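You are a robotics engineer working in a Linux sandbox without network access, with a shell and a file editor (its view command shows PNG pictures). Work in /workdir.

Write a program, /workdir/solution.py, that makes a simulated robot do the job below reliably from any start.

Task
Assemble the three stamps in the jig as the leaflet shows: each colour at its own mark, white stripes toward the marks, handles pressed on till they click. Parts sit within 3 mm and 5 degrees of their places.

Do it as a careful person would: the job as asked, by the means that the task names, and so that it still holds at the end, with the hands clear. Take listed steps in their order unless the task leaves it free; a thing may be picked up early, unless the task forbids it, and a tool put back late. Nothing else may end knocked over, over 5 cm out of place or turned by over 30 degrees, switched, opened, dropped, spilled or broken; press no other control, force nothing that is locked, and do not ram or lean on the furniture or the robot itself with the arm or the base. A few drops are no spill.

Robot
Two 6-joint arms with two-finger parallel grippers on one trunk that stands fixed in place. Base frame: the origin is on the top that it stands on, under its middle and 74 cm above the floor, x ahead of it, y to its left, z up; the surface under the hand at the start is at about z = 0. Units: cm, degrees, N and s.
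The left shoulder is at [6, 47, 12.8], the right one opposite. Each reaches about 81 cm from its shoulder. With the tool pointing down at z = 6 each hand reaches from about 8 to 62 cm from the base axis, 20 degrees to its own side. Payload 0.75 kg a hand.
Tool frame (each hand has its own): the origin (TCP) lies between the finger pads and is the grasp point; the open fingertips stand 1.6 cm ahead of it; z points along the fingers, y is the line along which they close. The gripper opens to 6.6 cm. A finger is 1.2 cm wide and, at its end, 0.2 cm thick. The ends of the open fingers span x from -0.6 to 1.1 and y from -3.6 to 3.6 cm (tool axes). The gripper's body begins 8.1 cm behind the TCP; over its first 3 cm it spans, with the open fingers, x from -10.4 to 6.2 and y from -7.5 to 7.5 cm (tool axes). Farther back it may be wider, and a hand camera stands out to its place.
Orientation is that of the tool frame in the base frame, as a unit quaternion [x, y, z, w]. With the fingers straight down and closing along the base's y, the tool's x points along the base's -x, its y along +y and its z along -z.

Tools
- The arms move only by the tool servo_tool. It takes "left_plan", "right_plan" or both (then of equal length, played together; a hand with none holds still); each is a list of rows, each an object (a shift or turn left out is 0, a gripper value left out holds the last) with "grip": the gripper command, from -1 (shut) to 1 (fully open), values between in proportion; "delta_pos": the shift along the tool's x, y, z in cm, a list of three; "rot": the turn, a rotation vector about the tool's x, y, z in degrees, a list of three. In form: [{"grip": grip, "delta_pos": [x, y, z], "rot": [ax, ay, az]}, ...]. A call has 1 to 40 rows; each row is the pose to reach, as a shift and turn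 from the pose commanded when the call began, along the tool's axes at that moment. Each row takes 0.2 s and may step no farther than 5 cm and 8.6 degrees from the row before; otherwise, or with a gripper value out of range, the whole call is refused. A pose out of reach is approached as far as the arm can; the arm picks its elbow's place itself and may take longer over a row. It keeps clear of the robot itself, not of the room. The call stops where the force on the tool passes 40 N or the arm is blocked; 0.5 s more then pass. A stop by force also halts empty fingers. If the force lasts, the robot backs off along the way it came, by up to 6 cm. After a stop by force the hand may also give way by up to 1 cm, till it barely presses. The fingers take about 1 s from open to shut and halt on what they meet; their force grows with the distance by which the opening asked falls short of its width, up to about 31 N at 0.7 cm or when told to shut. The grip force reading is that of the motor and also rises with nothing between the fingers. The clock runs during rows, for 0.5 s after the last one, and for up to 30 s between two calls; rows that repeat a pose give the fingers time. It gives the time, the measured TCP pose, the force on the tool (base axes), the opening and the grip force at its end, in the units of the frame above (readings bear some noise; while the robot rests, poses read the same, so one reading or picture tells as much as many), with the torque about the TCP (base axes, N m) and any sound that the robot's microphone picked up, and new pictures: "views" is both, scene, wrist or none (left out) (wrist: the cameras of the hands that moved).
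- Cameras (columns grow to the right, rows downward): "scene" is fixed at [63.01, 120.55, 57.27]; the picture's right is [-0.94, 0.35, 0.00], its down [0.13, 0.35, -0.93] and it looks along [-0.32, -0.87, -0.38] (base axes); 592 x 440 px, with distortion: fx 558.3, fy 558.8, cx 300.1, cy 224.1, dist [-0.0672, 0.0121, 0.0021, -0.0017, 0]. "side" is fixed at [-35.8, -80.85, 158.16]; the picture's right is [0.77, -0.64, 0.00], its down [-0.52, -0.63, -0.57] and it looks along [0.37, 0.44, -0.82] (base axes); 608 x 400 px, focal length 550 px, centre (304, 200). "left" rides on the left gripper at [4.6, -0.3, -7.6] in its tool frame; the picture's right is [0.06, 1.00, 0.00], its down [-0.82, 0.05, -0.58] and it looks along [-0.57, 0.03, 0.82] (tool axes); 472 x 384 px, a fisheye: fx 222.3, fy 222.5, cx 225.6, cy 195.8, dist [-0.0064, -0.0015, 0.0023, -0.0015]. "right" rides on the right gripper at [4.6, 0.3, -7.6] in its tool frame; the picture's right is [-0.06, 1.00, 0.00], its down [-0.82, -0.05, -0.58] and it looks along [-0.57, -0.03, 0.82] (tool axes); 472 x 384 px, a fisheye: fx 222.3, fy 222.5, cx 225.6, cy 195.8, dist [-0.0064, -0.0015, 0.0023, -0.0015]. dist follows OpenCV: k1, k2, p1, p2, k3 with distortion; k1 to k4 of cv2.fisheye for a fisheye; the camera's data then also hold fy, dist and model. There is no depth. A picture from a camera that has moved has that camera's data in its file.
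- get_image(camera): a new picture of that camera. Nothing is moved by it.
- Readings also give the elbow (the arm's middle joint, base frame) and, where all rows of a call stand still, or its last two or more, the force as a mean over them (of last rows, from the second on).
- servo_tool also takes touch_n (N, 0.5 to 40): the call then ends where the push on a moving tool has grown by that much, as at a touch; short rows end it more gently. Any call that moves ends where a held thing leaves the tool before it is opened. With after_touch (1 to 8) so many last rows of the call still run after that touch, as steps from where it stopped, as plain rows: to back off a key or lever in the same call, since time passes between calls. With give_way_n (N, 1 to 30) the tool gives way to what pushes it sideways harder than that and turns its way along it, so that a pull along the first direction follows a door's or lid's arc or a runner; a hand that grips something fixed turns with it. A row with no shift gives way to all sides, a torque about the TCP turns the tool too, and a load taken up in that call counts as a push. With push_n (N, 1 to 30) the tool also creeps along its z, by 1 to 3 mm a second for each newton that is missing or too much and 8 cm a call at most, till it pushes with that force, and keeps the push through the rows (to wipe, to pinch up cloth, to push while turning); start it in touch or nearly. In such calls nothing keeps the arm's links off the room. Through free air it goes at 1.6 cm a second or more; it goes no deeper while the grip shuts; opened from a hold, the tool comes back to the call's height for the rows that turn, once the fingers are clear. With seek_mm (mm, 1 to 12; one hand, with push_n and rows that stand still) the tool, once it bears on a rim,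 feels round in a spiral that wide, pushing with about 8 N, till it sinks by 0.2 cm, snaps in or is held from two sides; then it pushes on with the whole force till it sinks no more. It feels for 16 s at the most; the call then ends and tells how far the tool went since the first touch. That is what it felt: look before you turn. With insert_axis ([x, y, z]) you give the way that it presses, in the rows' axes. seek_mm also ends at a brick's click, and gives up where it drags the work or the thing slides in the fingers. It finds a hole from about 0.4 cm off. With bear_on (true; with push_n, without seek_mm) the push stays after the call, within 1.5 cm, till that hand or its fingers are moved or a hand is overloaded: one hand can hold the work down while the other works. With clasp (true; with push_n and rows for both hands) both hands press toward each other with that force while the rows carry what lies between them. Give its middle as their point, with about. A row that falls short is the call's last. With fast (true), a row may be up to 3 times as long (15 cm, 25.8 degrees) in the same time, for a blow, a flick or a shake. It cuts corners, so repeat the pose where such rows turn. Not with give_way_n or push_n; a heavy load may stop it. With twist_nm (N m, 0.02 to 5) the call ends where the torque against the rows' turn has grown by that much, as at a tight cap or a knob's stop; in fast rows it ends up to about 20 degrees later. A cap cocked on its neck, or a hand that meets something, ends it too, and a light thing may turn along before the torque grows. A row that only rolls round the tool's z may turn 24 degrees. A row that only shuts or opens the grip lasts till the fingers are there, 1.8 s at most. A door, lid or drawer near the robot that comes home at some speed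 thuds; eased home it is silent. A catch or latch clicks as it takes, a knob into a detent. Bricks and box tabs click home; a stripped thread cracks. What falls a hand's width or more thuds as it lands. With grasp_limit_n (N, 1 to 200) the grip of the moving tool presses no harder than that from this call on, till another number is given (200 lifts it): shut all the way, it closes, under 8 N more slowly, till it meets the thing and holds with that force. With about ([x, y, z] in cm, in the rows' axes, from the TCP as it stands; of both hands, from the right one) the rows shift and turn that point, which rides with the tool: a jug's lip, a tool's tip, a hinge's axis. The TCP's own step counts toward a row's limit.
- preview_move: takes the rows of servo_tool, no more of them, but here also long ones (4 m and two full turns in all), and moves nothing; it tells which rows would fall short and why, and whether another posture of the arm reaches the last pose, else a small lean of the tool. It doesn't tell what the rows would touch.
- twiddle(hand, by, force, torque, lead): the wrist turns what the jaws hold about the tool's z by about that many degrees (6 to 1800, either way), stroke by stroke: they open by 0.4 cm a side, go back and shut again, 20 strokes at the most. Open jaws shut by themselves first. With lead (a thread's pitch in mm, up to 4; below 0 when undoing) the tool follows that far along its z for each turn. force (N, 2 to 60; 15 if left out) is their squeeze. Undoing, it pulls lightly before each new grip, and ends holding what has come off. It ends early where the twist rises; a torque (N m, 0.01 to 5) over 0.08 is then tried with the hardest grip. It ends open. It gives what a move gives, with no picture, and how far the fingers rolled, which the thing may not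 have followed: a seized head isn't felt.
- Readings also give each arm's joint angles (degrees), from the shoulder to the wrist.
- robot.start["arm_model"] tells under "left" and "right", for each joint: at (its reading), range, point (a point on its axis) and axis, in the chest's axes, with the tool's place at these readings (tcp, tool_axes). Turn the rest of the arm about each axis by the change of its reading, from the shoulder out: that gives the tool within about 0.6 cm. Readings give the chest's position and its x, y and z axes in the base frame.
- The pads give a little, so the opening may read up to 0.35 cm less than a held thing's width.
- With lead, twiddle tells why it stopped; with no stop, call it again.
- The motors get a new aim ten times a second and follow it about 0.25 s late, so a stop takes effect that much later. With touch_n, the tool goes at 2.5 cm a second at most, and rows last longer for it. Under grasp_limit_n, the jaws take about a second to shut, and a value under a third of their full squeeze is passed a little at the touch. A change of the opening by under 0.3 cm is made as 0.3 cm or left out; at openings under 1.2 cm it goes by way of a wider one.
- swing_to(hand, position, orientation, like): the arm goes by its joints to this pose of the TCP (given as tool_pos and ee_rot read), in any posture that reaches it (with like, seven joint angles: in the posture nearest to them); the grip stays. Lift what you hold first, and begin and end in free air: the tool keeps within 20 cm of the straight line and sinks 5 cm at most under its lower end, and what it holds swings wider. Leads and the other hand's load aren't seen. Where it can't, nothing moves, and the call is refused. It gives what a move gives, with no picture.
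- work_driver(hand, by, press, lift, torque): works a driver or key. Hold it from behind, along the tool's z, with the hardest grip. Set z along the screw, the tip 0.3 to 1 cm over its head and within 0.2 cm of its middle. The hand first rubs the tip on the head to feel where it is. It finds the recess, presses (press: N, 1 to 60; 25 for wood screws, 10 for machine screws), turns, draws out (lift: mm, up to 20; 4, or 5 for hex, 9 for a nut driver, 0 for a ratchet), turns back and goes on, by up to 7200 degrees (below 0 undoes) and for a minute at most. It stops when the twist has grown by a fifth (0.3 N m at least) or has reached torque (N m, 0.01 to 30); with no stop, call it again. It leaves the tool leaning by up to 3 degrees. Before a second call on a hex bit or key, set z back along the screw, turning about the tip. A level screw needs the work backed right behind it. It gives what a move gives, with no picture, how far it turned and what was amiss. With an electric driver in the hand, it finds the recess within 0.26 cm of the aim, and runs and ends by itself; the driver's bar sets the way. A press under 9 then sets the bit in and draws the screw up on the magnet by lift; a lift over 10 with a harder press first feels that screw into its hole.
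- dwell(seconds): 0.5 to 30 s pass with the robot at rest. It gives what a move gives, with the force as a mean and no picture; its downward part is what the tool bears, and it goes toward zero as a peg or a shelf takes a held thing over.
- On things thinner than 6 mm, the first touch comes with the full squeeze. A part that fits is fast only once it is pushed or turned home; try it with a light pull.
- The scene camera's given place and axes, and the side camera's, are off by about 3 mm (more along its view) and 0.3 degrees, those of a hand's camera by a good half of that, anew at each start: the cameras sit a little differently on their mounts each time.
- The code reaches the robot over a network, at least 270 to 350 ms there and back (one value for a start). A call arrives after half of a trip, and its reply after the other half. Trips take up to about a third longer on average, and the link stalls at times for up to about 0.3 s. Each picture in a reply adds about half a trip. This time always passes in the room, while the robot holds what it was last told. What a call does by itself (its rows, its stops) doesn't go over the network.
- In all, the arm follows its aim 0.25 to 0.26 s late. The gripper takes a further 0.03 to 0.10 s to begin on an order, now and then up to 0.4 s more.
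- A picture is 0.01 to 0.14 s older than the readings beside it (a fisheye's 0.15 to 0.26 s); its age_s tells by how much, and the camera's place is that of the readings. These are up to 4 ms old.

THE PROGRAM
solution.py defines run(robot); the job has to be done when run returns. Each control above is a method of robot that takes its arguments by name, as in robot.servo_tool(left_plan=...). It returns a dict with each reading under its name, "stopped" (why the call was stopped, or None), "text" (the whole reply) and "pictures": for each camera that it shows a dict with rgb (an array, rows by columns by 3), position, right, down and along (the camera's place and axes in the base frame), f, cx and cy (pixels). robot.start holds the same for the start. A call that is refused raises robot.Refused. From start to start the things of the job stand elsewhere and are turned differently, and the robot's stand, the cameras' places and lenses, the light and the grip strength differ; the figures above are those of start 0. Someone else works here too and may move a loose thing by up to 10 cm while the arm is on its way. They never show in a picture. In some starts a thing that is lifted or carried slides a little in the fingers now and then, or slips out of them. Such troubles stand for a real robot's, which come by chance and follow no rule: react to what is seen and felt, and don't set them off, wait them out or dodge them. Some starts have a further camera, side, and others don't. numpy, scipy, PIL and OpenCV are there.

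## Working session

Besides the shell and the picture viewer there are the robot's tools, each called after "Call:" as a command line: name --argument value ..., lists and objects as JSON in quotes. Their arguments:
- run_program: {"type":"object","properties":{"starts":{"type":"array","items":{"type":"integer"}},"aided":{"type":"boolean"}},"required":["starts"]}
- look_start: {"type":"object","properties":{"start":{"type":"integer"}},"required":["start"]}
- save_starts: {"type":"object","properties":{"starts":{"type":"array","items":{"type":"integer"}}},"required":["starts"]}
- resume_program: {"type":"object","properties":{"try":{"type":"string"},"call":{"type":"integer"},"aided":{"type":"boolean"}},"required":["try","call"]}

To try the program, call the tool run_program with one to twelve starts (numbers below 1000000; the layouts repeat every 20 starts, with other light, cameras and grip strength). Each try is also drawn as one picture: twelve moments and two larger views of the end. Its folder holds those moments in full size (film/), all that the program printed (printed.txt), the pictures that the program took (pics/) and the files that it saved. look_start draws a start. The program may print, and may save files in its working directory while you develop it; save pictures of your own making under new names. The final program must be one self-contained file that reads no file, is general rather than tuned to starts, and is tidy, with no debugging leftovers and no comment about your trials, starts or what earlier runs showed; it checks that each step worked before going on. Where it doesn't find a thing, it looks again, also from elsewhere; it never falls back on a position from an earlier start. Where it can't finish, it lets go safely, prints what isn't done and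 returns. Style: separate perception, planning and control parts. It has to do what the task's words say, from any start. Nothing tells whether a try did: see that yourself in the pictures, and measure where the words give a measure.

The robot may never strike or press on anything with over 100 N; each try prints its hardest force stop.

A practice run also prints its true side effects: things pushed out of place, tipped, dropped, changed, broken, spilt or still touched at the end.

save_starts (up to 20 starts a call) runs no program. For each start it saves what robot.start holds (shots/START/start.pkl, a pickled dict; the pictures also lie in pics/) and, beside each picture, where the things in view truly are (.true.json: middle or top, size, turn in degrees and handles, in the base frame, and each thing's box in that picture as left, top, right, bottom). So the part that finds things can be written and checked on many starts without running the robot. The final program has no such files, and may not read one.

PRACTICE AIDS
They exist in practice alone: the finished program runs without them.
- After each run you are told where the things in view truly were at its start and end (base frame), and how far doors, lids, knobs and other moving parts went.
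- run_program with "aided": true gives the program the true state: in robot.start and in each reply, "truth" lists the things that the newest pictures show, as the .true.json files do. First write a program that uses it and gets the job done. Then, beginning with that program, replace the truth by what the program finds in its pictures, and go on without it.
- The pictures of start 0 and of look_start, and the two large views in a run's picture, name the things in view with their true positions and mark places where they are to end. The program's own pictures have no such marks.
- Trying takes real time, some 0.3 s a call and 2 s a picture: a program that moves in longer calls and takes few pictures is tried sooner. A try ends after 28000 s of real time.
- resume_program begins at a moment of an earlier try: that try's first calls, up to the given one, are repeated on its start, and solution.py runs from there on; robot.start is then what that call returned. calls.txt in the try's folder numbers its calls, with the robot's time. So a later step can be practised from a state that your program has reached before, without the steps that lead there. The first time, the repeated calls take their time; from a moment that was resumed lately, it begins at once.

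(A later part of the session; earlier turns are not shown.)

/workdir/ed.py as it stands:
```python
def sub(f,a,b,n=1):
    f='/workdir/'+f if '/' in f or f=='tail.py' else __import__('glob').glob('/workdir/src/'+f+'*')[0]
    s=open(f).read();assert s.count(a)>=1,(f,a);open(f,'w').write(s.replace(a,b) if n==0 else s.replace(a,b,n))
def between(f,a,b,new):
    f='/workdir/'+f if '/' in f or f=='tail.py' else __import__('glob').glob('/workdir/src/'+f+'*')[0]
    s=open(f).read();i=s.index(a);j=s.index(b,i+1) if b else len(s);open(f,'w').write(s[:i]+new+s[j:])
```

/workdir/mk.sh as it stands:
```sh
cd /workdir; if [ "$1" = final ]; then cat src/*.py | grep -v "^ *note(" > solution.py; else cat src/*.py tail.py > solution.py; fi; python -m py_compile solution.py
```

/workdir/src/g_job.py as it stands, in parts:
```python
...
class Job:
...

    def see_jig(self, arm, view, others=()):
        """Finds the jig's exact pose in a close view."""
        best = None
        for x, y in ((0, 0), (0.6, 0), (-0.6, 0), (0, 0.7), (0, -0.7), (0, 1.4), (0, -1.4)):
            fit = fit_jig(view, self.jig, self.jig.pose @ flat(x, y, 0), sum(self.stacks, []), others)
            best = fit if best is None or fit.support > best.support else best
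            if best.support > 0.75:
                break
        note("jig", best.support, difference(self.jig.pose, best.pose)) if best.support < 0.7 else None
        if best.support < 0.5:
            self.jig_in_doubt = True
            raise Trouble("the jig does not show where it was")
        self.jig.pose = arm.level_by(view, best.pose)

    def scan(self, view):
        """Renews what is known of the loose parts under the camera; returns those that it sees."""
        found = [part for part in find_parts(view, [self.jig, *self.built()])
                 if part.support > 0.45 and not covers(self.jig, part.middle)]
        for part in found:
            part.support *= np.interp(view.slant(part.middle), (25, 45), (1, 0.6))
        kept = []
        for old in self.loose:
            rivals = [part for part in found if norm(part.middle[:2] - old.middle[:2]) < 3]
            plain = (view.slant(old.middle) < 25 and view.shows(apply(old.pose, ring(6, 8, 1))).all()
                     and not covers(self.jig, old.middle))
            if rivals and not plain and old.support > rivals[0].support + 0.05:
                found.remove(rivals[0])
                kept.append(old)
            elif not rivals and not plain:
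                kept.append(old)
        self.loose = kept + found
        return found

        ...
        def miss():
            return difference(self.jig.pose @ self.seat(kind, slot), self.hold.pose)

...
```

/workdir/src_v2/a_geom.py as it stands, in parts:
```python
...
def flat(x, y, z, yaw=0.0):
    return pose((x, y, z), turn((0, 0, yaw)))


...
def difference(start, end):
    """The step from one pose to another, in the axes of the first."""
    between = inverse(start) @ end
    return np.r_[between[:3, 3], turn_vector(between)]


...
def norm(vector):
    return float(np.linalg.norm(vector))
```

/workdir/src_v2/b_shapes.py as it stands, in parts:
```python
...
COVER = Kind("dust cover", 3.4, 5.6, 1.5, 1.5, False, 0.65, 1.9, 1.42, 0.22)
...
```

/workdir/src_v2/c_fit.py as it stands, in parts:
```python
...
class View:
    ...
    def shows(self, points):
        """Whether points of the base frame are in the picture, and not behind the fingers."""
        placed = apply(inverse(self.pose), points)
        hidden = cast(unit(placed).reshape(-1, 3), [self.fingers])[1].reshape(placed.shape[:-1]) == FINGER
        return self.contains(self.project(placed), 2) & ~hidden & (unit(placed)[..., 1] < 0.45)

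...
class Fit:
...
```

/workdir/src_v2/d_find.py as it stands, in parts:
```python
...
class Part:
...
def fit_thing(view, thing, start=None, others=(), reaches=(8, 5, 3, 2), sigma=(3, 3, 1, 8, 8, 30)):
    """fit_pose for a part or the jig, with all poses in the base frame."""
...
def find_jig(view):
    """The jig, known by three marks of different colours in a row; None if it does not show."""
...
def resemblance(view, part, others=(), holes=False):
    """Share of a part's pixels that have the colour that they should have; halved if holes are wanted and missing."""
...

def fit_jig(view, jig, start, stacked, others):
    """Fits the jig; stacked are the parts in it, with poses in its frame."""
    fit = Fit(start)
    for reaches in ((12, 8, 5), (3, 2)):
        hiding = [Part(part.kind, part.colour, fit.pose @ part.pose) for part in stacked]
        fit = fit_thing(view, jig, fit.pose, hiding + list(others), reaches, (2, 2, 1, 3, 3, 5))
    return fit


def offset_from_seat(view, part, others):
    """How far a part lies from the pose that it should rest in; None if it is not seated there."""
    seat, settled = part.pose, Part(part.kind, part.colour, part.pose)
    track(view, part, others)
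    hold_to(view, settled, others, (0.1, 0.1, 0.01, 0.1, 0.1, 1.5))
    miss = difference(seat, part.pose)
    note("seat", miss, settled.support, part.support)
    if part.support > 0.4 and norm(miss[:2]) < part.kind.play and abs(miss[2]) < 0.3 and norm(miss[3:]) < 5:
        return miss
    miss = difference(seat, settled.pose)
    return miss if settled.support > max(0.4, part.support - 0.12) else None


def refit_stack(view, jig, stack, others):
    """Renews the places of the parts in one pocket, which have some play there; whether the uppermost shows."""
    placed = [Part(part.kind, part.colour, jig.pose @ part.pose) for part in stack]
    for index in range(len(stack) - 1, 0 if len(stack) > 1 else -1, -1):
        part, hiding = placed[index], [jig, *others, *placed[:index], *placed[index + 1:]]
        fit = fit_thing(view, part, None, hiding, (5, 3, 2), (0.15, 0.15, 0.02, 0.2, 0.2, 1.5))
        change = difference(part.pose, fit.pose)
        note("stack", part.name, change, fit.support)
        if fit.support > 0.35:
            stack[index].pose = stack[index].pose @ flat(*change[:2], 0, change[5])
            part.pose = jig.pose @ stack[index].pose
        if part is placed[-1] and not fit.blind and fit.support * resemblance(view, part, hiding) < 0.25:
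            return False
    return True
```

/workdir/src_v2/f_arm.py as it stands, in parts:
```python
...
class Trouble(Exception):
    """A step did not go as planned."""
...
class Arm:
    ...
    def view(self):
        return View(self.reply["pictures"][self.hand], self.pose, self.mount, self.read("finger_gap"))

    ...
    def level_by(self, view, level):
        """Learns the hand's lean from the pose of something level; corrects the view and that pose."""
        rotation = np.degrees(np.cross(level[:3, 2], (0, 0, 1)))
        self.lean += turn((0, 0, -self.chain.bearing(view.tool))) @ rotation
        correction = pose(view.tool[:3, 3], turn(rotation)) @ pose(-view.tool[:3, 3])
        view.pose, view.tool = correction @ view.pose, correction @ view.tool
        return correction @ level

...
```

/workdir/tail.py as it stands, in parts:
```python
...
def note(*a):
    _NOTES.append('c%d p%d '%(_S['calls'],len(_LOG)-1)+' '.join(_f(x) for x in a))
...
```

```bash
cd /workdir; cat > e1.py <<'E'
from ed import *
between('d',"def refit_stack",None,'''def refit_stack(view, jig, stack, others):
    """Renews the places of the parts in one pocket, which have some play there; whether the uppermost shows."""
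    placed = [Part(part.kind, part.colour, jig.pose @ part.pose) for part in stack]
    for index in range(len(stack) - 1, 0 if len(stack) > 1 else -1, -1):
        part, hiding = placed[index], [jig, *others, *placed[:index], *placed[index + 1:]]
        fit = fit_thing(view, part, None, hiding, (5, 3, 2), (0.15, 0.15, 0.02, 0.2, 0.2, 1.5))
        change = difference(part.pose, fit.pose)
        note("stack", part.name, change, fit.support, resemblance(view, part, hiding))
        if fit.support > 0.45:
            stack[index].pose = stack[index].pose @ flat(*change[:2], 0, change[5])
            part.pose = jig.pose @ stack[index].pose
        missing = fit.support < 0.45 if part.kind is COVER else resemblance(view, part, hiding) < 0.55
        if part is placed[-1] and missing:
            return False
    return True
''')
between('d',"def fit_jig","def offset_from_seat",'''def fit_jig(view, jig, stacked, others):
    """Fits the jig in a close view; stacked are the parts in it, with poses in its frame."""
    def starts():
        yield jig.pose
        if found := find_jig(view):
            yield found.pose
        for x, y in ((0.8, 0), (-0.8, 0), (0, 0.8), (0, -0.8), (0, 1.6), (0, -1.6), (1.6, 0), (-1.6, 0)):
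            yield jig.pose @ flat(x, y, 0)

    fits = []
    for start in starts():
        fit = Fit(start)
        for reaches in ((12, 8, 5), (3, 2)):
            hiding = [Part(part.kind, part.colour, fit.pose @ part.pose) for part in stacked]
            fit = fit_thing(view, jig, fit.pose, hiding + list(others), reaches, (2, 2, 1, 3, 3, 5))
        fits.append(fit)
        if fit.support > 0.75:
            break
    note("jigfits", [fit.support for fit in fits], difference(jig.pose, fit.pose)) if len(fits) > 1 else None
    return max(fits, key=lambda fit: fit.support)


''')
between('g',"    def see_jig(self","    def scan(self",'''    def see_jig(self, arm, view, others=()):
        """Finds the jig's exact pose in a close view."""
        fit = fit_jig(view, self.jig, sum(self.stacks, []), others)
        if fit.support < 0.55:
            self.jig_in_doubt = True
            raise Trouble("the jig does not show where it was")
        self.jig.pose = arm.level_by(view, fit.pose)

''')
sub('d',"""    if part.support > 0.4 and norm(miss[:2])""","""    if part.support > 0.4 and norm(miss[:2])""")
E
python e1.py; sh mk.sh; grep -n "_DROP=" tail.py
```

```text
52:_DROP=0.0
```

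Call:
run_program --starts '[210,211,212,213,214,215,216,217,218,219]' --aided true

```text
start 210: the program ran to its end; ended at 1411 s after 611 calls; force stops 0; side effects: none; picture: runs/024_start210/film.png
truly, at the start (base frame, cm): dust cover middle [17.2, 28.2, 1.1], turned 138.0 degrees; red die holder middle [39.5, 27.0, 2.7], turned -120.0 degrees; stamp housing middle [25.3, -25.7, 1.5], turned -68.0 degrees; dust cover middle [30.2, 14.7, 1.3], turned 77.0 degrees; blue die holder middle [51.2, 33.4, 2.5], turned 119.0 degrees; stamp housing middle [35.2, -27.2, 1.5], turned 85.0 degrees; dust cover middle [38.3, 19.4, 1.4], turned -87.0 degrees; green die holder middle [26.7, 27.7, 2.7], turned -105.0 degrees; stamp housing middle [48.4, -33.0, 1.5], turned -149.0 degrees; red stamp handle middle [37.3, -41.0, 1.7], turned 39.0 degrees; blue stamp handle middle [20.4, -36.2, 1.7], turned 164.0 degrees; green stamp handle middle [35.0, -34.4, 1.7], turned -11.0 degrees; stamp jig middle [34.0, -3.0, 1.0], turned -90.0 degrees; cover board middle [35.0, 27.5, 0.3], turned -90.0 degrees; stamp leaflet middle [61.7, -2.2, 13.3], turned -89.0 degrees; handle board middle [33.3, -33.7, 0.3], turned -87.0 degrees
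truly, at the end (base frame, cm): dust cover middle [34.8, 5.2, 2.2], turned 90.0 degrees; red die holder middle [34.8, 5.2, 3.7], turned -90.0 degrees; stamp housing middle [34.8, -11.3, 3.8], turned 89.0 degrees; dust cover middle [34.7, -11.3, 2.2], turned 90.0 degrees; blue die holder middle [34.8, -3.1, 3.7], turned -90.0 degrees; stamp housing middle [34.7, -3.1, 3.8], turned -90.0 degrees; dust cover middle [34.7, -3.1, 2.2], turned 90.0 degrees; green die holder middle [34.8, -11.3, 3.7], turned -90.0 degrees; stamp housing middle [34.8, 5.2, 3.8], turned 91.0 degrees; red stamp handle middle [34.8, 5.2, 5.8], turned -90.0 degrees; blue stamp handle middle [34.8, -3.1, 5.8], turned -90.0 degrees; green stamp handle middle [34.8, -11.3, 5.8], turned -90.0 degrees; handle board middle [33.3, -33.7, 0.3], turned -87.0 degrees; cover board middle [35.0, 27.5, 0.3], turned -90.0 degrees; printed yellow t-shirt middle [32.1, 51.3, 3.2], its own corners (two of the hem, then the upper outer ends) [[32.5, 43.4, 0.1], [31.7, 50.6, 0.1], [41.9, 56.2, 0.1], [24.4, 45.8, 0.1]], the middle of its top edge [34.3, 59.7, 0.5], 20% lying open; stamp jig middle [34.0, -3.0, 1.0], turned -90.0 degrees
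The green stamp is done. The blue stamp is done. The red stamp is done. 0 troubles
calls 611 pics 163 cpu 202

start 211: the program ran to its end; ended at 1481 s after 650 calls; force stops 0; side effects: none; picture: runs/024_start211/film.png
truly, at the start (base frame, cm): dust cover middle [13.8, 17.3, 0.8], turned -112.0 degrees; red die holder middle [48.0, 24.1, 2.7], turned -69.0 degrees; stamp housing middle [23.3, -32.8, 1.5], turned -95.0 degrees; dust cover middle [34.1, 16.7, 1.4], turned -81.0 degrees; blue die holder middle [42.2, 38.1, 2.7], turned 162.0 degrees; stamp housing middle [34.4, -20.4, 1.4], turned 7.0 degrees; dust cover middle [40.4, 24.3, 1.4], turned -32.0 degrees; green die holder middle [17.5, 25.6, 2.4], turned 31.0 degrees; stamp housing middle [43.1, -45.8, 1.5], turned 3.0 degrees; red stamp handle middle [49.3, -36.3, 1.7], turned -1.0 degrees; blue stamp handle middle [21.0, -45.9, 1.7], turned 36.0 degrees; green stamp handle middle [32.2, -27.9, 1.7], turned 121.0 degrees; cover board middle [35.0, 27.5, 0.3], turned -90.0 degrees; stamp jig middle [34.0, -3.0, 1.0], turned -90.0 degrees; stamp leaflet middle [61.4, -3.6, 13.3], turned -91.0 degrees; handle board middle [35.0, -33.5, 0.3], turned -90.0 degrees
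truly, at the end (base frame, cm): dust cover middle [34.7, 5.3, 2.2], turned 90.0 degrees; red die holder middle [34.7, 5.3, 3.7], turned -90.0 degrees; stamp housing middle [34.7, -11.3, 3.8], turned 90.0 degrees; dust cover middle [34.7, -3.1, 2.2], turned 90.0 degrees; blue die holder middle [34.7, -3.1, 3.7], turned -90.0 degrees; stamp housing middle [34.7, 5.4, 3.8], turned 91.0 degrees; dust cover middle [34.7, -11.3, 2.2], turned 90.0 degrees; green die holder middle [34.7, -11.3, 3.7], turned -90.0 degrees; stamp housing middle [34.7, -3.1, 3.8], turned 90.0 degrees; red stamp handle middle [34.7, 5.3, 5.8], turned -90.0 degrees; blue stamp handle middle [34.7, -3.1, 5.8], turned -90.0 degrees; green stamp handle middle [34.7, -11.3, 5.8], turned -90.0 degrees; cover board middle [35.0, 27.5, 0.3], turned -90.0 degrees; handle board middle [35.0, -33.5, 0.3], turned -90.0 degrees; printed yellow t-shirt middle [32.1, 51.3, 3.2], its own corners (two of the hem, then the upper outer ends) [[32.5, 43.4, 0.1], [31.7, 50.6, 0.1], [41.9, 56.2, 0.1], [24.4, 45.8, 0.1]], the middle of its top edge [34.3, 59.7, 0.5], 20% lying open; stamp jig middle [34.0, -3.0, 1.0], turned -90.0 degrees
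The green stamp is done. The blue stamp is done. The red stamp is done. 0 troubles
calls 650 pics 162 cpu 200

start 212: the program ran to its end; ended at 1476 s after 645 calls; force stops 0; side effects: none; picture: runs/024_start212/film.png
truly, at the start (base frame, cm): dust cover middle [11.0, 28.7, 0.8], turned -84.0 degrees; red die holder middle [36.0, 21.8, 2.7], turned 177.0 degrees; stamp housing middle [15.8, -22.7, 0.9], turned 110.0 degrees; dust cover middle [48.5, 24.2, 1.4], turned 48.0 degrees; blue die holder middle [30.8, 36.1, 2.7], turned 166.0 degrees; stamp housing middle [47.9, -41.4, 1.5], turned -2.0 degrees; dust cover middle [27.3, 14.0, 1.1], turned 176.0 degrees; green die holder middle [12.4, 18.9, 2.1], turned -170.0 degrees; stamp housing middle [44.2, -20.6, 1.5], turned 89.0 degrees; red stamp handle middle [40.8, -45.8, 1.7], turned 105.0 degrees; blue stamp handle middle [18.6, -37.5, 1.5], turned -164.0 degrees; green stamp handle middle [33.2, -43.3, 1.7], turned -46.0 degrees; stamp jig middle [34.0, -3.0, 1.0], turned -90.0 degrees; cover board middle [35.0, 27.5, 0.3], turned -90.0 degrees; handle board middle [35.0, -33.5, 0.3], turned -90.0 degrees; stamp leaflet middle [61.8, -4.6, 13.3], turned -92.0 degrees
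truly, at the end (base frame, cm): dust cover middle [34.7, -3.1, 2.2], turned 90.0 degrees; red die holder middle [34.7, 5.3, 3.7], turned -90.0 degrees; stamp housing middle [34.7, -11.3, 3.8], turned -90.0 degrees; dust cover middle [34.7, -11.3, 2.2], turned 90.0 degrees; blue die holder middle [34.8, -3.1, 3.7], turned -90.0 degrees; stamp housing middle [34.7, -3.1, 3.8], turned 89.0 degrees; dust cover middle [34.7, 5.3, 2.2], turned 90.0 degrees; green die holder middle [34.7, -11.3, 3.7], turned -90.0 degrees; stamp housing middle [34.7, 5.3, 3.8], turned -90.0 degrees; red stamp handle middle [34.7, 5.3, 5.8], turned -89.0 degrees; blue stamp handle middle [34.8, -3.1, 5.8], turned -90.0 degrees; green stamp handle middle [34.7, -11.3, 5.8], turned -90.0 degrees; cover board middle [35.0, 27.5, 0.3], turned -90.0 degrees; handle board middle [35.0, -33.5, 0.3], turned -90.0 degrees; printed yellow t-shirt middle [32.1, 51.3, 3.2], its own corners (two of the hem, then the upper outer ends) [[32.5, 43.4, 0.1], [31.7, 50.6, 0.1], [41.9, 56.2, 0.1], [24.4, 45.8, 0.1]], the middle of its top edge [34.3, 59.7, 0.5], 20% lying open; stamp jig middle [34.0, -3.0, 1.0], turned -90.0 degrees
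The green stamp is done. The blue stamp is done. The red stamp is done. 2 troubles
calls 645 pics 164 cpu 205

start 213: the simulator could not run this start; take another

start 214: the simulator could not run this start; take another

start 215: the program ran to its end; ended at 1431 s after 606 calls; force stops 0; side effects: none; picture: runs/024_start215/film.png
truly, at the start (base frame, cm): dust cover middle [10.6, 17.0, 0.8], turned 52.0 degrees; red die holder middle [30.8, 29.8, 2.7], turned 85.0 degrees; stamp housing middle [19.4, -32.0, 1.4], turned 35.0 degrees; dust cover middle [40.3, 32.9, 1.4], turned -153.0 degrees; blue die holder middle [49.6, 40.9, 2.5], turned -149.0 degrees; stamp housing middle [38.6, -27.3, 1.5], turned 83.0 degrees; dust cover middle [47.9, 30.1, 1.4], turned -19.0 degrees; green die holder middle [25.1, 29.5, 2.7], turned 120.0 degrees; stamp housing middle [51.0, -41.3, 1.4], turned 165.0 degrees; red stamp handle middle [44.6, -35.6, 1.7], turned -90.0 degrees; blue stamp handle middle [25.7, -40.5, 1.7], turned -176.0 degrees; green stamp handle middle [33.3, -46.7, 1.6], turned -22.0 degrees; stamp jig middle [34.0, -3.0, 1.0], turned -90.0 degrees; stamp leaflet middle [61.0, -3.0, 13.3], turned -90.0 degrees; cover board middle [35.0, 27.5, 0.3], turned -90.0 degrees; handle board middle [35.0, -33.5, 0.3], turned -90.0 degrees
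truly, at the end (base frame, cm): dust cover middle [34.7, 5.3, 2.2], turned -90.0 degrees; red die holder middle [34.7, 5.3, 3.7], turned -90.0 degrees; stamp housing middle [34.7, -3.1, 3.8], turned 90.0 degrees; dust cover middle [34.7, -11.3, 2.2], turned -90.0 degrees; blue die holder middle [34.7, -3.1, 3.7], turned -90.0 degrees; stamp housing middle [34.8, -11.3, 3.8], turned -90.0 degrees; dust cover middle [34.7, -3.1, 2.2], turned 90.0 degrees; green die holder middle [34.7, -11.3, 3.7], turned -90.0 degrees; stamp housing middle [34.7, 5.3, 3.8], turned -90.0 degrees; red stamp handle middle [34.7, 5.3, 5.8], turned -90.0 degrees; blue stamp handle middle [34.7, -3.1, 5.8], turned -90.0 degrees; green stamp handle middle [34.7, -11.3, 5.8], turned -90.0 degrees; cover board middle [35.0, 27.5, 0.3], turned -90.0 degrees; handle board middle [35.0, -33.5, 0.3], turned -90.0 degrees; printed yellow t-shirt middle [32.1, 51.3, 3.2], its own corners (two of the hem, then the upper outer ends) [[32.5, 43.4, 0.1], [31.7, 50.6, 0.1], [41.9, 56.2, 0.1], [24.4, 45.8, 0.1]], the middle of its top edge [34.3, 59.7, 0.5], 20% lying open; stamp jig middle [34.0, -3.0, 1.0], turned -90.0 degrees
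The green stamp is done. The blue stamp is done. The red stamp is done. 0 troubles
calls 606 pics 152 cpu 208

start 216: the program ran to its end; ended at 1416 s after 598 calls; force stops 0; side effects: none; picture: runs/024_start216/film.png
truly, at the start (base frame, cm): dust cover middle [24.0, 20.8, 1.4], turned 178.0 degrees; red die holder middle [43.5, 15.1, 2.7], turned -71.0 degrees; stamp housing middle [13.9, -25.9, 0.9], turned 67.0 degrees; dust cover middle [49.4, 33.7, 1.4], turned 122.0 degrees; blue die holder middle [41.3, 35.0, 2.7], turned -123.0 degrees; stamp housing middle [34.2, -33.0, 1.5], turned -3.0 degrees; dust cover middle [42.2, 26.0, 1.4], turned -173.0 degrees; green die holder middle [15.0, 22.0, 2.1], turned 95.0 degrees; stamp housing middle [47.6, -38.4, 1.5], turned 39.0 degrees; red stamp handle middle [36.2, -21.7, 1.7], turned -129.0 degrees; blue stamp handle middle [26.2, -34.4, 1.7], turned 90.0 degrees; green stamp handle middle [32.7, -41.7, 1.7], turned 148.0 degrees; stamp jig middle [34.0, -3.0, 1.0], turned -90.0 degrees; stamp leaflet middle [61.7, -2.6, 13.3], turned -91.0 degrees; cover board middle [35.0, 27.5, 0.3], turned -90.0 degrees; handle board middle [35.0, -33.5, 0.3], turned -90.0 degrees
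truly, at the end (base frame, cm): dust cover middle [34.7, 5.2, 2.2], turned 90.0 degrees; red die holder middle [34.8, 5.3, 3.7], turned -90.0 degrees; stamp housing middle [34.8, 5.3, 3.8], turned 90.0 degrees; dust cover middle [34.7, -3.1, 2.2], turned -90.0 degrees; blue die holder middle [34.7, -3.1, 3.7], turned -90.0 degrees; stamp housing middle [34.7, -11.3, 3.8], turned 91.0 degrees; dust cover middle [34.7, -11.3, 2.2], turned -90.0 degrees; green die holder middle [34.7, -11.3, 3.7], turned -90.0 degrees; stamp housing middle [34.7, -3.1, 3.8], turned -89.0 degrees; red stamp handle middle [34.8, 5.3, 5.8], turned -89.0 degrees; blue stamp handle middle [34.7, -3.1, 5.8], turned -91.0 degrees; green stamp handle middle [34.7, -11.3, 5.8], turned -91.0 degrees; cover board middle [35.0, 27.5, 0.3], turned -90.0 degrees; handle board middle [35.0, -33.5, 0.3], turned -90.0 degrees; printed yellow t-shirt middle [32.1, 51.3, 3.2], its own corners (two of the hem, then the upper outer ends) [[32.5, 43.4, 0.1], [31.7, 50.6, 0.1], [41.9, 56.2, 0.1], [24.4, 45.8, 0.1]], the middle of its top edge [34.3, 59.7, 0.5], 20% lying open; stamp jig middle [34.0, -3.0, 1.0], turned -90.0 degrees
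The green stamp is done. The blue stamp is done. The red stamp is done. 1 troubles
calls 598 pics 151 cpu 183

start 217: the program ran to its end; ended at 1479 s after 617 calls; force stops 0; side effects: none; picture: runs/024_start217/film.png
truly, at the start (base frame, cm): dust cover middle [6.9, 25.4, 0.8], turned 112.0 degrees; red die holder middle [33.5, 29.2, 2.7], turned 151.0 degrees; stamp housing middle [23.6, -29.8, 1.5], turned 77.0 degrees; dust cover middle [25.6, 13.9, 1.2], turned -104.0 degrees; blue die holder middle [50.8, 26.8, 2.5], turned -74.0 degrees; stamp housing middle [38.0, -34.2, 1.5], turned -121.0 degrees; dust cover middle [51.0, 39.1, 1.2], turned -127.0 degrees; green die holder middle [25.5, 32.5, 2.7], turned -90.0 degrees; stamp housing middle [31.0, -37.9, 1.5], turned -179.0 degrees; red stamp handle middle [47.6, -38.2, 1.7], turned 170.0 degrees; blue stamp handle middle [20.3, -47.2, 1.4], turned -7.0 degrees; green stamp handle middle [32.8, -44.6, 1.7], turned 116.0 degrees; stamp jig middle [34.0, -3.0, 1.0], turned -90.0 degrees; cover board middle [35.0, 27.5, 0.3], turned -90.0 degrees; stamp leaflet middle [61.4, 0.4, 13.3], turned -90.0 degrees; handle board middle [35.0, -33.5, 0.3], turned -90.0 degrees
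truly, at the end (base frame, cm): dust cover middle [34.7, 5.3, 2.2], turned 90.0 degrees; red die holder middle [34.7, 5.3, 3.7], turned -90.0 degrees; stamp housing middle [34.7, -11.3, 3.8], turned -90.0 degrees; dust cover middle [34.7, -11.3, 2.2], turned -90.0 degrees; blue die holder middle [34.7, -3.1, 3.7], turned -90.0 degrees; stamp housing middle [34.6, -3.1, 3.8], turned 90.0 degrees; dust cover middle [34.7, -3.1, 2.2], turned -90.0 degrees; green die holder middle [34.7, -11.3, 3.7], turned -90.0 degrees; stamp housing middle [34.7, 5.3, 3.8], turned -89.0 degrees; red stamp handle middle [34.7, 5.3, 5.8], turned -90.0 degrees; blue stamp handle middle [34.7, -3.1, 5.8], turned -90.0 degrees; green stamp handle middle [34.7, -11.3, 5.8], turned -91.0 degrees; cover board middle [35.0, 27.5, 0.3], turned -90.0 degrees; handle board middle [35.0, -33.5, 0.3], turned -90.0 degrees; printed yellow t-shirt middle [32.1, 51.3, 3.2], its own corners (two of the hem, then the upper outer ends) [[32.5, 43.4, 0.1], [31.7, 50.6, 0.1], [41.9, 56.2, 0.1], [24.4, 45.8, 0.1]], the middle of its top edge [34.3, 59.7, 0.5], 20% lying open; stamp jig middle [34.0, -3.0, 1.0], turned -90.0 degrees
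The green stamp is done. The blue stamp is done. The red stamp is done. 1 troubles
calls 617 pics 153 cpu 202

start 218: the program ran to its end; ended at 1547 s after 658 calls; force stops 0; side effects: none; picture: runs/024_start218/film.png
truly, at the start (base frame, cm): dust cover middle [20.6, 25.2, 1.4], turned -142.0 degrees; red die holder middle [29.0, 22.4, 2.7], turned -73.0 degrees; stamp housing middle [26.0, -23.4, 1.5], turned 26.0 degrees; dust cover middle [31.0, 31.5, 1.4], turned 110.0 degrees; blue die holder middle [24.0, 14.3, 2.5], turned -132.0 degrees; stamp housing middle [39.5, -21.7, 1.5], turned 151.0 degrees; dust cover middle [39.8, 21.6, 1.4], turned -90.0 degrees; green die holder middle [21.5, 37.2, 2.7], turned 84.0 degrees; stamp housing middle [37.7, -31.6, 1.5], turned 75.0 degrees; red stamp handle middle [44.3, -32.7, 1.7], turned 101.0 degrees; blue stamp handle middle [23.6, -42.8, 1.7], turned 103.0 degrees; green stamp handle middle [33.6, -42.4, 1.7], turned -45.0 degrees; stamp jig middle [34.0, -3.0, 1.0], turned -90.0 degrees; stamp leaflet middle [61.7, -5.8, 13.3], turned -92.0 degrees; cover board middle [35.0, 27.5, 0.3], turned -90.0 degrees; handle board middle [35.0, -34.4, 0.3], turned -90.0 degrees
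truly, at the end (base frame, cm): dust cover middle [34.7, 5.3, 2.2], turned -90.0 degrees; red die holder middle [34.7, 5.3, 3.7], turned -90.0 degrees; stamp housing middle [34.8, -11.3, 3.8], turned 90.0 degrees; dust cover middle [34.7, -11.3, 2.2], turned -90.0 degrees; blue die holder middle [34.7, -3.1, 3.7], turned -90.0 degrees; stamp housing middle [34.7, 5.3, 3.8], turned -90.0 degrees; dust cover middle [34.7, -3.1, 2.2], turned 90.0 degrees; green die holder middle [34.7, -11.3, 3.7], turned -90.0 degrees; stamp housing middle [34.7, -3.1, 3.8], turned -91.0 degrees; red stamp handle middle [34.7, 5.3, 5.8], turned -90.0 degrees; blue stamp handle middle [34.7, -3.1, 5.8], turned -90.0 degrees; green stamp handle middle [34.7, -11.3, 5.8], turned -90.0 degrees; cover board middle [35.0, 27.5, 0.3], turned -90.0 degrees; handle board middle [35.0, -34.4, 0.3], turned -90.0 degrees; printed yellow t-shirt middle [32.1, 51.3, 3.2], its own corners (two of the hem, then the upper outer ends) [[32.5, 43.4, 0.1], [31.7, 50.6, 0.1], [41.9, 56.2, 0.1], [24.4, 45.8, 0.1]], the middle of its top edge [34.3, 59.7, 0.5], 20% lying open; stamp jig middle [34.0, -3.0, 1.0], turned -90.0 degrees
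The green stamp is done. The blue stamp is done. The red stamp is done. 1 troubles
calls 658 pics 164 cpu 203

start 219: the simulator could not run this start; take another
```

```bash
cd /workdir; Q=1 python st.py 024; grep -h "jigfits" runs/024*/notes.txt | cut -c1-140 | head; grep -h " press " runs/02[0-4]*/notes.txt | python -c "
import sys,re,numpy as np
A=np.array([[float(x) for x in re.findall(r'-?\d+\.?\d*',l.split('press')[1])][:7] for l in sys.stdin]);print(len(A),'steps',np.percentile(A[:,0],[0,50,95,100]),'force',np.percentile(A[:,6],[0,50,95,100]))"; grep -h " press " runs/02[0-4]*/notes.txt | grep -vc snap
```

```text
024_start210 {'take': 18, 'sunk': 14, 'stroke': 74, 'staged': 6}
024_start211 {'take': 21, 'sunk': 12, 'stroke': 55, 'staged': 9}
024_start212 {'take': 21, 'sunk': 13, 'stroke': 55, 'staged': 7} 
    c95 p26 TROUBLE the part left the fingers [29.07 -5.92 8.88] 
    c106 p29 TROUBLE the dust cover is no longer under the hand [25.60 -6.80 6.13]
024_start215 {'take': 18, 'sunk': 13, 'stroke': 66, 'staged': 6} 
    c377 slid housing [-0.06 -0.01 -0.3  -0.01  0.29] 
    c432 slid housing [-0.05  0.01 -0.34 -0.02 -0.17]
024_start216 {'take': 19, 'sunk': 12, 'stroke': 59, 'staged': 6} 
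    c36 p11 TROUBLE the dust cover is no longer under the hand [24.54 21.77 6.93] 
    c117 slid cover [ 0.04  0.   -0.35  0.04  1.24] 
    c172 slid cover [ 0.07  0.02 -0.4  -0.02  1.43]
024_start217 {'take': 19, 'sunk': 12, 'stroke': 55, 'staged': 7} 
    c557 p141 TROUBLE the arm fell short [20.59 -24.55 11.86]
024_start218 {'take': 20, 'sunk': 13, 'stroke': 83, 'staged': 7} 
    c296 p77 TROUBLE the blue die holder is no longer under the hand [21.63 0.70 7.13] 
    c473 slid handle [ 0.02  0.   -0.41 -0.01 -2.87] 
    c478 slid handle [ 0.06  0.   -0.24 -0.02 -1.93] 
    c552 slid handle [-0.02  0.   -0.94  0.08  0.65]
74 steps [2. 5. 8. 9.] force [10.9   18.95  22.335 24.1  ]
0
```

```bash
cd /workdir; ls; cat mk.sh; wc -l src/*.py; cat tail.py | head -80
```

```text
__pycache__
an1.py
an2.py
an3.py
an4.py
an5.py
an6.py
cal_fing.py
cal_jig.py
cal_parts.py
cal_parts2.py
dev.py
dump.py
e1.py
ed.py
exp1.py
exp2.py
exp3.py
fing.py
items.pkl
kin.py
kin0.py
lay.py
mk.sh
models.py
mont.py
pics
rot.py
runs
shots
show.py
solution.py
solution_v2.py
src
src_v1
src_v2
st.py
start0
t1.py
t2.py
t3.py
t_dbg.py
t_det.py
t_det2.py
t_drum.py
t_held.py
t_onjig.py
t_plan.py
t_top.py
tail.py
tr.py
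true0.pkl
true5.pkl
v
vis0.py
cd /workdir; if [ "$1" = final ]; then cat src/*.py | grep -v "^ *note(" > solution.py; else cat src/*.py tail.py > solution.py; fi; python -m py_compile solution.py
   81 src/a_geom.py
  154 src/b_shapes.py
  217 src/c_fit.py
  311 src/d_find.py
  160 src/e_plan.py
  279 src/f_arm.py
  544 src/g_job.py
 1746 total


# ---- development only
import pickle as _pk, traceback as _tb, time as _tm
_LOG=[];_NOTES=[];_S={'calls':0,'t':0}
def _f(a):
    if isinstance(a,(np.ndarray,list,tuple)): return '['+' '.join(_f(x) for x in a)+']'
    if isinstance(a,(float,np.floating)): return '%.2f'%a
    return str(a)
def note(*a):
    _NOTES.append('c%d p%d '%(_S['calls'],len(_LOG)-1)+' '.join(_f(x) for x in a))
class _Rob:
    def __init__(s,r): s._r=r
    def __getattr__(s,n):
        v=getattr(s._r,n)
        if n in('servo_tool','get_image','swing_to','preview_move','dwell'):
            def f(**k):
                _S['calls']+=1;r=v(**k);_S['t']=r.get('t',_S['t'])
                x=[l for l in r['text'].split('\n') if l and not l.startswith(('left_','right_','chest','t:','left joints','right joints'))]
                x=[l for l in x if 'png' not in l and 'picture' not in l and 'truth' not in l]
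                if x: note('TEXT',' | '.join(x)[:300])
                return r
            return f
        return v
_look=Arm.look
def _look2(s):
    v=_look(s)
    tr=[t for t in s.reply.get('truth') or [] if norm(np.array(t['centre'][:2])-s.reading[:2,3])<(12 if _DROP else 2.5) and (not _DROP or t.get('tilt',0)>25) and 'leaflet' not in t['name'] and 'jig' not in t['name'] and 'board' not in t['name']]
    _LOG.append(dict(image=v.image.astype(np.uint8),view=v,hand=s.hand,truth=s.reply.get('truth'),call=_S['calls'],reading=s.reading))
    if tr: note('      TRUTH',[(t['name'][:9],t['centre'],t['yaw'],t['tilt']) for t in tr])
    return v
Arm.look=_look2
def _wrap(name):
    g=globals()[name]
    def f(view,part,*a):
        T=part.pose.copy();r=g(view,part,*a)
        _LOG[-1].setdefault('parts',[]).append((name,LAYERS.index(part.kind),part.colour,inverse(view.pose)@T,inverse(view.pose)@part.pose,part.support));return r
    globals()[name]=f
_wrap('track');_wrap('track_held')
_sj=Job.see_jig
def _sj2(s,arm,view,*a):
    _LOG[-1]['stacks']=[(LAYERS.index(p.kind),p.colour,p.pose.copy()) for st in s.stacks for p in st]
    try: return _sj(s,arm,view,*a)
    finally: _LOG[-1]['jig']=(s.jig.colours,inverse(view.pose)@s.jig.pose);_LOG[-1]['view']=view
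Job.see_jig=_sj2
_st=Arm.stroke
def _st2(s,goal):
    _st(s,goal)
    if _VERBOSE: note('  stroke',difference(goal,s.pose),s.lead)
Arm.stroke=_st2
_VERBOSE=False
_DROP=0.0
_send=Arm.send
_travel=Arm.travel
def _travel2(s,*a):
    _S['travel']=True
    try: _travel(s,*a)
    finally: _S['travel']=False
def _send2(s,poses,*a,**k):
    rng=_S.setdefault('rng',np.random.default_rng(int(abs(s.robot.start['right_tool_pos'][0])*1000+abs(s.robot.start['pictures']['left']['position'][1])*1e5)))
    if _S.get('travel') and s.load and rng.random()<_DROP and _S.get('drops',0)<3:
        _S['drops']=_S.get('drops',0)+1
        n=int(rng.integers(1,len(poses)+1));_send(s,poses[:n]);w=s.load;s.load=None
        _send(s,[s.command]*3,w+1.0);_send(s,[s.command]*6,0.0);s.load=w;s.adrift=True
        note('INJECTED DROP',s.reading[:3,3]);s.check_load()
    _send(s,poses,*a,**k)
Arm.travel=_travel2;Arm.send=_send2
_run=run
def run(robot):
    t=_tm.process_time()
    globals()['print']=lambda *a:_S.setdefault('out',[]).append(a[0])
    try: _run(_Rob(robot))
    except Exception: _NOTES.append(_tb.format_exc());print(_tb.format_exc()[-600:])
    del globals()['print'];print(*_S.get('out',[])[-3:],len(_S.get('out',[]))-3,'troubles')
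    for e in _LOG:
        d=dict(e.pop('view').__dict__);d.pop('image');d['fingers']=d['fingers'][1];e['viewdict']=d
    _pk.dump(_LOG,open('log.pkl','wb'));open('notes.txt','w').write('\n'.join(_NOTES)+'\n')
    print('calls',_S['calls'],'pics',len(_LOG),'cpu %.0f'%(_tm.process_time()-t))
```

```bash
cd /workdir; cat src/a*.py src/b*.py
```

```text
import contextlib
import functools
import itertools
import re
from dataclasses import dataclass

import cv2
import numpy as np
from scipy import ndimage
from scipy.spatial.transform import Rotation

# ---------------------------------------------------------------- geometry
# Poses are 4 x 4 matrices, lengths are in cm.

DOWN = np.diag([-1.0, 1.0, -1.0])        # the hand straight down, its camera toward the robot


def pose(position=(0, 0, 0), rotation=None):
    result = np.eye(4)
    result[:3, 3] = position
    if rotation is not None:
        result[:3, :3] = rotation
    return result


def turn(vector):
    """Rotation matrix of a rotation vector in degrees."""
    return cv2.Rodrigues(np.radians(np.asarray(vector, float)))[0]


def turn_vector(rotation):
    return Rotation.from_matrix(rotation[:3, :3]).as_rotvec(degrees=True)


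def flat(x, y, z, yaw=0.0):
    return pose((x, y, z), turn((0, 0, yaw)))


def raised(T, height):
    return pose((0, 0, height)) @ T


def inverse(T):
    return pose(-T[:3, :3].T @ T[:3, 3], T[:3, :3].T)


def apply(T, points):
    return np.asarray(points, float) @ T[:3, :3].T + T[:3, 3]


def step(vector):
    """Pose of a shift (cm) and a rotation vector (degrees)."""
    return pose(vector[:3], turn(vector[3:6]))


def difference(start, end):
    """The step from one pose to another, in the axes of the first."""
    between = inverse(start) @ end
    return np.r_[between[:3, 3], turn_vector(between)]


def yaw_of(T):
    return np.degrees(np.arctan2(T[1, 0] - T[0, 1], T[0, 0] + T[1, 1]))


def tilt_of(T):
    return np.degrees(np.arccos(np.clip(T[2, 2], -1, 1)))


def wrap(angle):
    return (angle + 180) % 360 - 180


def unit(vectors):
    vectors = np.asarray(vectors, float)
    return vectors / np.maximum(np.linalg.norm(vectors, axis=-1, keepdims=True), 1e-9)


def norm(vector):
    return float(np.linalg.norm(vector))


# ------------------------------------------------------- shapes of the things
# A thing's frame has its origin in the middle of its underside, z up, y along
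# its length, and its stripe (the jig: its marks) toward -x.

NOTHING, GREY, SHADE, WHITE, DARK, HOLE, RED, GREEN, BLUE, FINGER = range(10)
COLOURS = {RED: "red", GREEN: "green", BLUE: "blue"}


class Shape:
    """Convex solids, each of one material, and the edges that may show in a picture."""

    def __init__(self):
        self.solids = []
        self.edges = []

    def add(self, lower, upper, material, rims=(True, True), uprights=True):
        """Adds the solid between two anticlockwise rings of corners."""
        lower, upper = np.asarray(lower, float), np.asarray(upper, float)
        sides = unit(np.cross(np.roll(lower, -1, 0) - lower, upper - lower))
        normals = np.vstack([sides, (0, 0, -1), (0, 0, 1)])
        corners = np.vstack([lower, upper])
        middle = corners.mean(0)
        radius = np.linalg.norm(corners - middle, axis=1).max()
        self.solids.append((normals, (corners @ normals.T).max(0), material, middle, radius))
        for ring, shown in zip((lower, upper), rims):
            if shown:
                self.outline(ring)
        if uprights:
            self.edges += list(zip(lower, upper))

    def outline(self, ring):
        self.edges += list(zip(ring, np.roll(ring, -1, 0)))

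    def box(self, width, length, bottom, top, material, at=(0, 0), radius=0.0, edges=True):
        self.add(ring(width, length, bottom, at, radius), ring(width, length, top, at, radius),
                 material, (edges, edges), edges)

    def patch(self, corners, material):
        """A flat print on an upward face."""
        self.add(corners, corners + (0, 0, 0.01), material, (False, True), False)

    def walls(self, width, length, thickness, bottom, top, material, at=(0, 0), edges=True):
        for side in (-1, 1):
            self.box(thickness, length, bottom, top, material, edges=False,
                     at=(at[0] + side * (width - thickness) / 2, at[1]))
            self.box(width, thickness, bottom, top, material, edges=False,
                     at=(at[0], at[1] + side * (length - thickness) / 2))
        for inset in (0, 2 * thickness) if edges else ():
            lower, upper = (ring(width - inset, length - inset, z, at) for z in (bottom, top))
            self.outline(lower)
            self.outline(upper)
            self.edges += list(zip(lower, upper))


def ring(width, length, z, at=(0, 0), radius=0.0):
    """Corners of a rectangle, rounded if it has a radius."""
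    corners = []
    for quarter, (sx, sy) in enumerate(((1, 1), (-1, 1), (-1, -1), (1, -1))):
        for angle in np.radians(90 * quarter + np.linspace(0, 90, 4 if radius > 0.3 else 2 if radius else 1)):
            corners.append((at[0] + sx * (width / 2 - radius) + radius * np.cos(angle),
                            at[1] + sy * (length / 2 - radius) + radius * np.sin(angle), z))
    return np.array(corners)


def circle(diameter, z, at, corners=10):
    angles = np.arange(corners) * 2 * np.pi / corners
    return np.c_[at[0] + diameter / 2 * np.cos(angles), at[1] + diameter / 2 * np.sin(angles),
                 np.full(corners, z)]


@dataclass(frozen=True)
class Kind:
    name: str
    width: float
    length: float
    height: float            # of its body
    top: float               # of its highest point
    striped: bool
    tips: float              # how far above its underside the fingertips grip it
    entry: float             # height of its underside where it first meets its seat ...
    seat: float              # ... and where it rests, both above the table
    play: float              # how far beside the middle of its seat it can rest


COVER = Kind("dust cover", 3.4, 5.6, 1.5, 1.5, False, 0.65, 1.9, 1.42, 0.22)
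DIE = Kind("die holder", 2.66, 4.87, 2.55, 4.11, True, 1.5, 2.85, 1.62, 0.33)
HOUSING = Kind("housing", 3.39, 5.6, 1.81, 1.81, False, 0.65, 4.17, 2.92, 0.33)
HANDLE = Kind("handle", 3.19, 5.6, 2.19, 2.19, True, 0.8, 5.73, 4.73, 0.42)
LAYERS = (COVER, DIE, HOUSING, HANDLE)

JIG_WIDTH, JIG_LENGTH, PLATE_TOP = 8.62, 25.4, 1.42
POCKET_X, MARK_X, PITCH = 0.82, -2.98, 8.2
MARK_WIDTH, MARK_LENGTH = 1.4, 5.2
POST_Y = 1.11


@functools.cache
def part_shape(kind, colour):
    shape = Shape()
    if kind is COVER:
        shape.walls(kind.width, kind.length, 0.28, 0, kind.height, SHADE)
        shape.walls(kind.width, kind.length, 0.28, kind.height, kind.height + 0.005, WHITE, edges=False)
        shape.box(kind.width - 0.1, kind.length - 0.1, 0, 0.2, SHADE, edges=False)
    elif kind is DIE:
        shape.box(kind.width, kind.length, 0, kind.height, colour)
        shape.box(0.51, 4.07, 1.89, 2.62, WHITE, at=(-1.15, 0))
        for at in ((0, -POST_Y), (0, POST_Y)):
            shape.add(circle(0.7, kind.height, at), circle(0.7, 3.8, at), GREY)
            shape.add(circle(0.7, 3.8, at), circle(0.54, kind.top, at), GREY, (False, True))
    elif kind is HOUSING:
        shape.box(kind.width, kind.length, 0, kind.height, DARK)
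        for at in ((0, -POST_Y), (0, POST_Y)):
            shape.patch(circle(0.83, kind.height, at, 12), HOLE)
    else:
        shape.box(kind.width, kind.length, 0, kind.height, colour, radius=0.68)
        shape.box(0.57, 4.07, 1.83, 2.2, WHITE, at=(-1.373, 0))
        shape.patch(ring(1.85, 4.27, kind.height, (0.25, 0)), WHITE)
    return shape


@functools.cache
def jig_shape(colours):
    """The jig, with the colours of its marks in the order of rising y."""
    shape = Shape()
    shape.box(JIG_WIDTH, JIG_LENGTH, 0, PLATE_TOP, GREY)
    for y, colour in zip((-PITCH, 0, PITCH), colours):
        shape.walls(4.3, 6.5, 0.355, PLATE_TOP, COVER.entry, DARK, (POCKET_X, y))
        shape.patch(ring(MARK_WIDTH, MARK_LENGTH, PLATE_TOP, (MARK_X, y)), colour)
    return shape


FINGERTIPS, FINGER_X = 1.66, 0.37        # the middle of the fingers' ends, along the tool's z and x


def finger_section(z):
    """Where a finger begins and ends along the tool's x, and how thick it is."""
    return np.array([-0.12, 0.86, 0.2]) + (FINGERTIPS - z) * np.array([-0.17, 0.195, 0.45])


def finger_shape(gap):
    """The two fingers in the tool's frame; its edges are the outline that the hand's camera sees of their ends."""
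    shape = Shape()
    for side in (-1, 1):
        rings = [ring(last - first, thickness, z, ((first + last) / 2, side * (gap + thickness) / 2))
                 for z, (first, last, thickness) in ((FINGERTIPS, finger_section(FINGERTIPS)), (-1, finger_section(-1)),
                                                     (-2.7, finger_section(-2.7)), (-2.7, (-1.5, 2.0, 6.5)),
                                                     (-7, (-3.2, 3.2, 6.5)))]
        shape.add(rings[2], rings[0], FINGER, (False, False), False)
        shape.add(rings[4], rings[3], FINGER, (False, False), False)
        inner_far, inner_near, outer_near = (2, 3, 0) if side > 0 else (1, 0, 3)
        shape.edges += [(rings[0][inner_far], rings[1][inner_far]), (rings[0][inner_far], rings[0][inner_near]),
                        (rings[0][outer_near], rings[1][outer_near])]
    return shape
```

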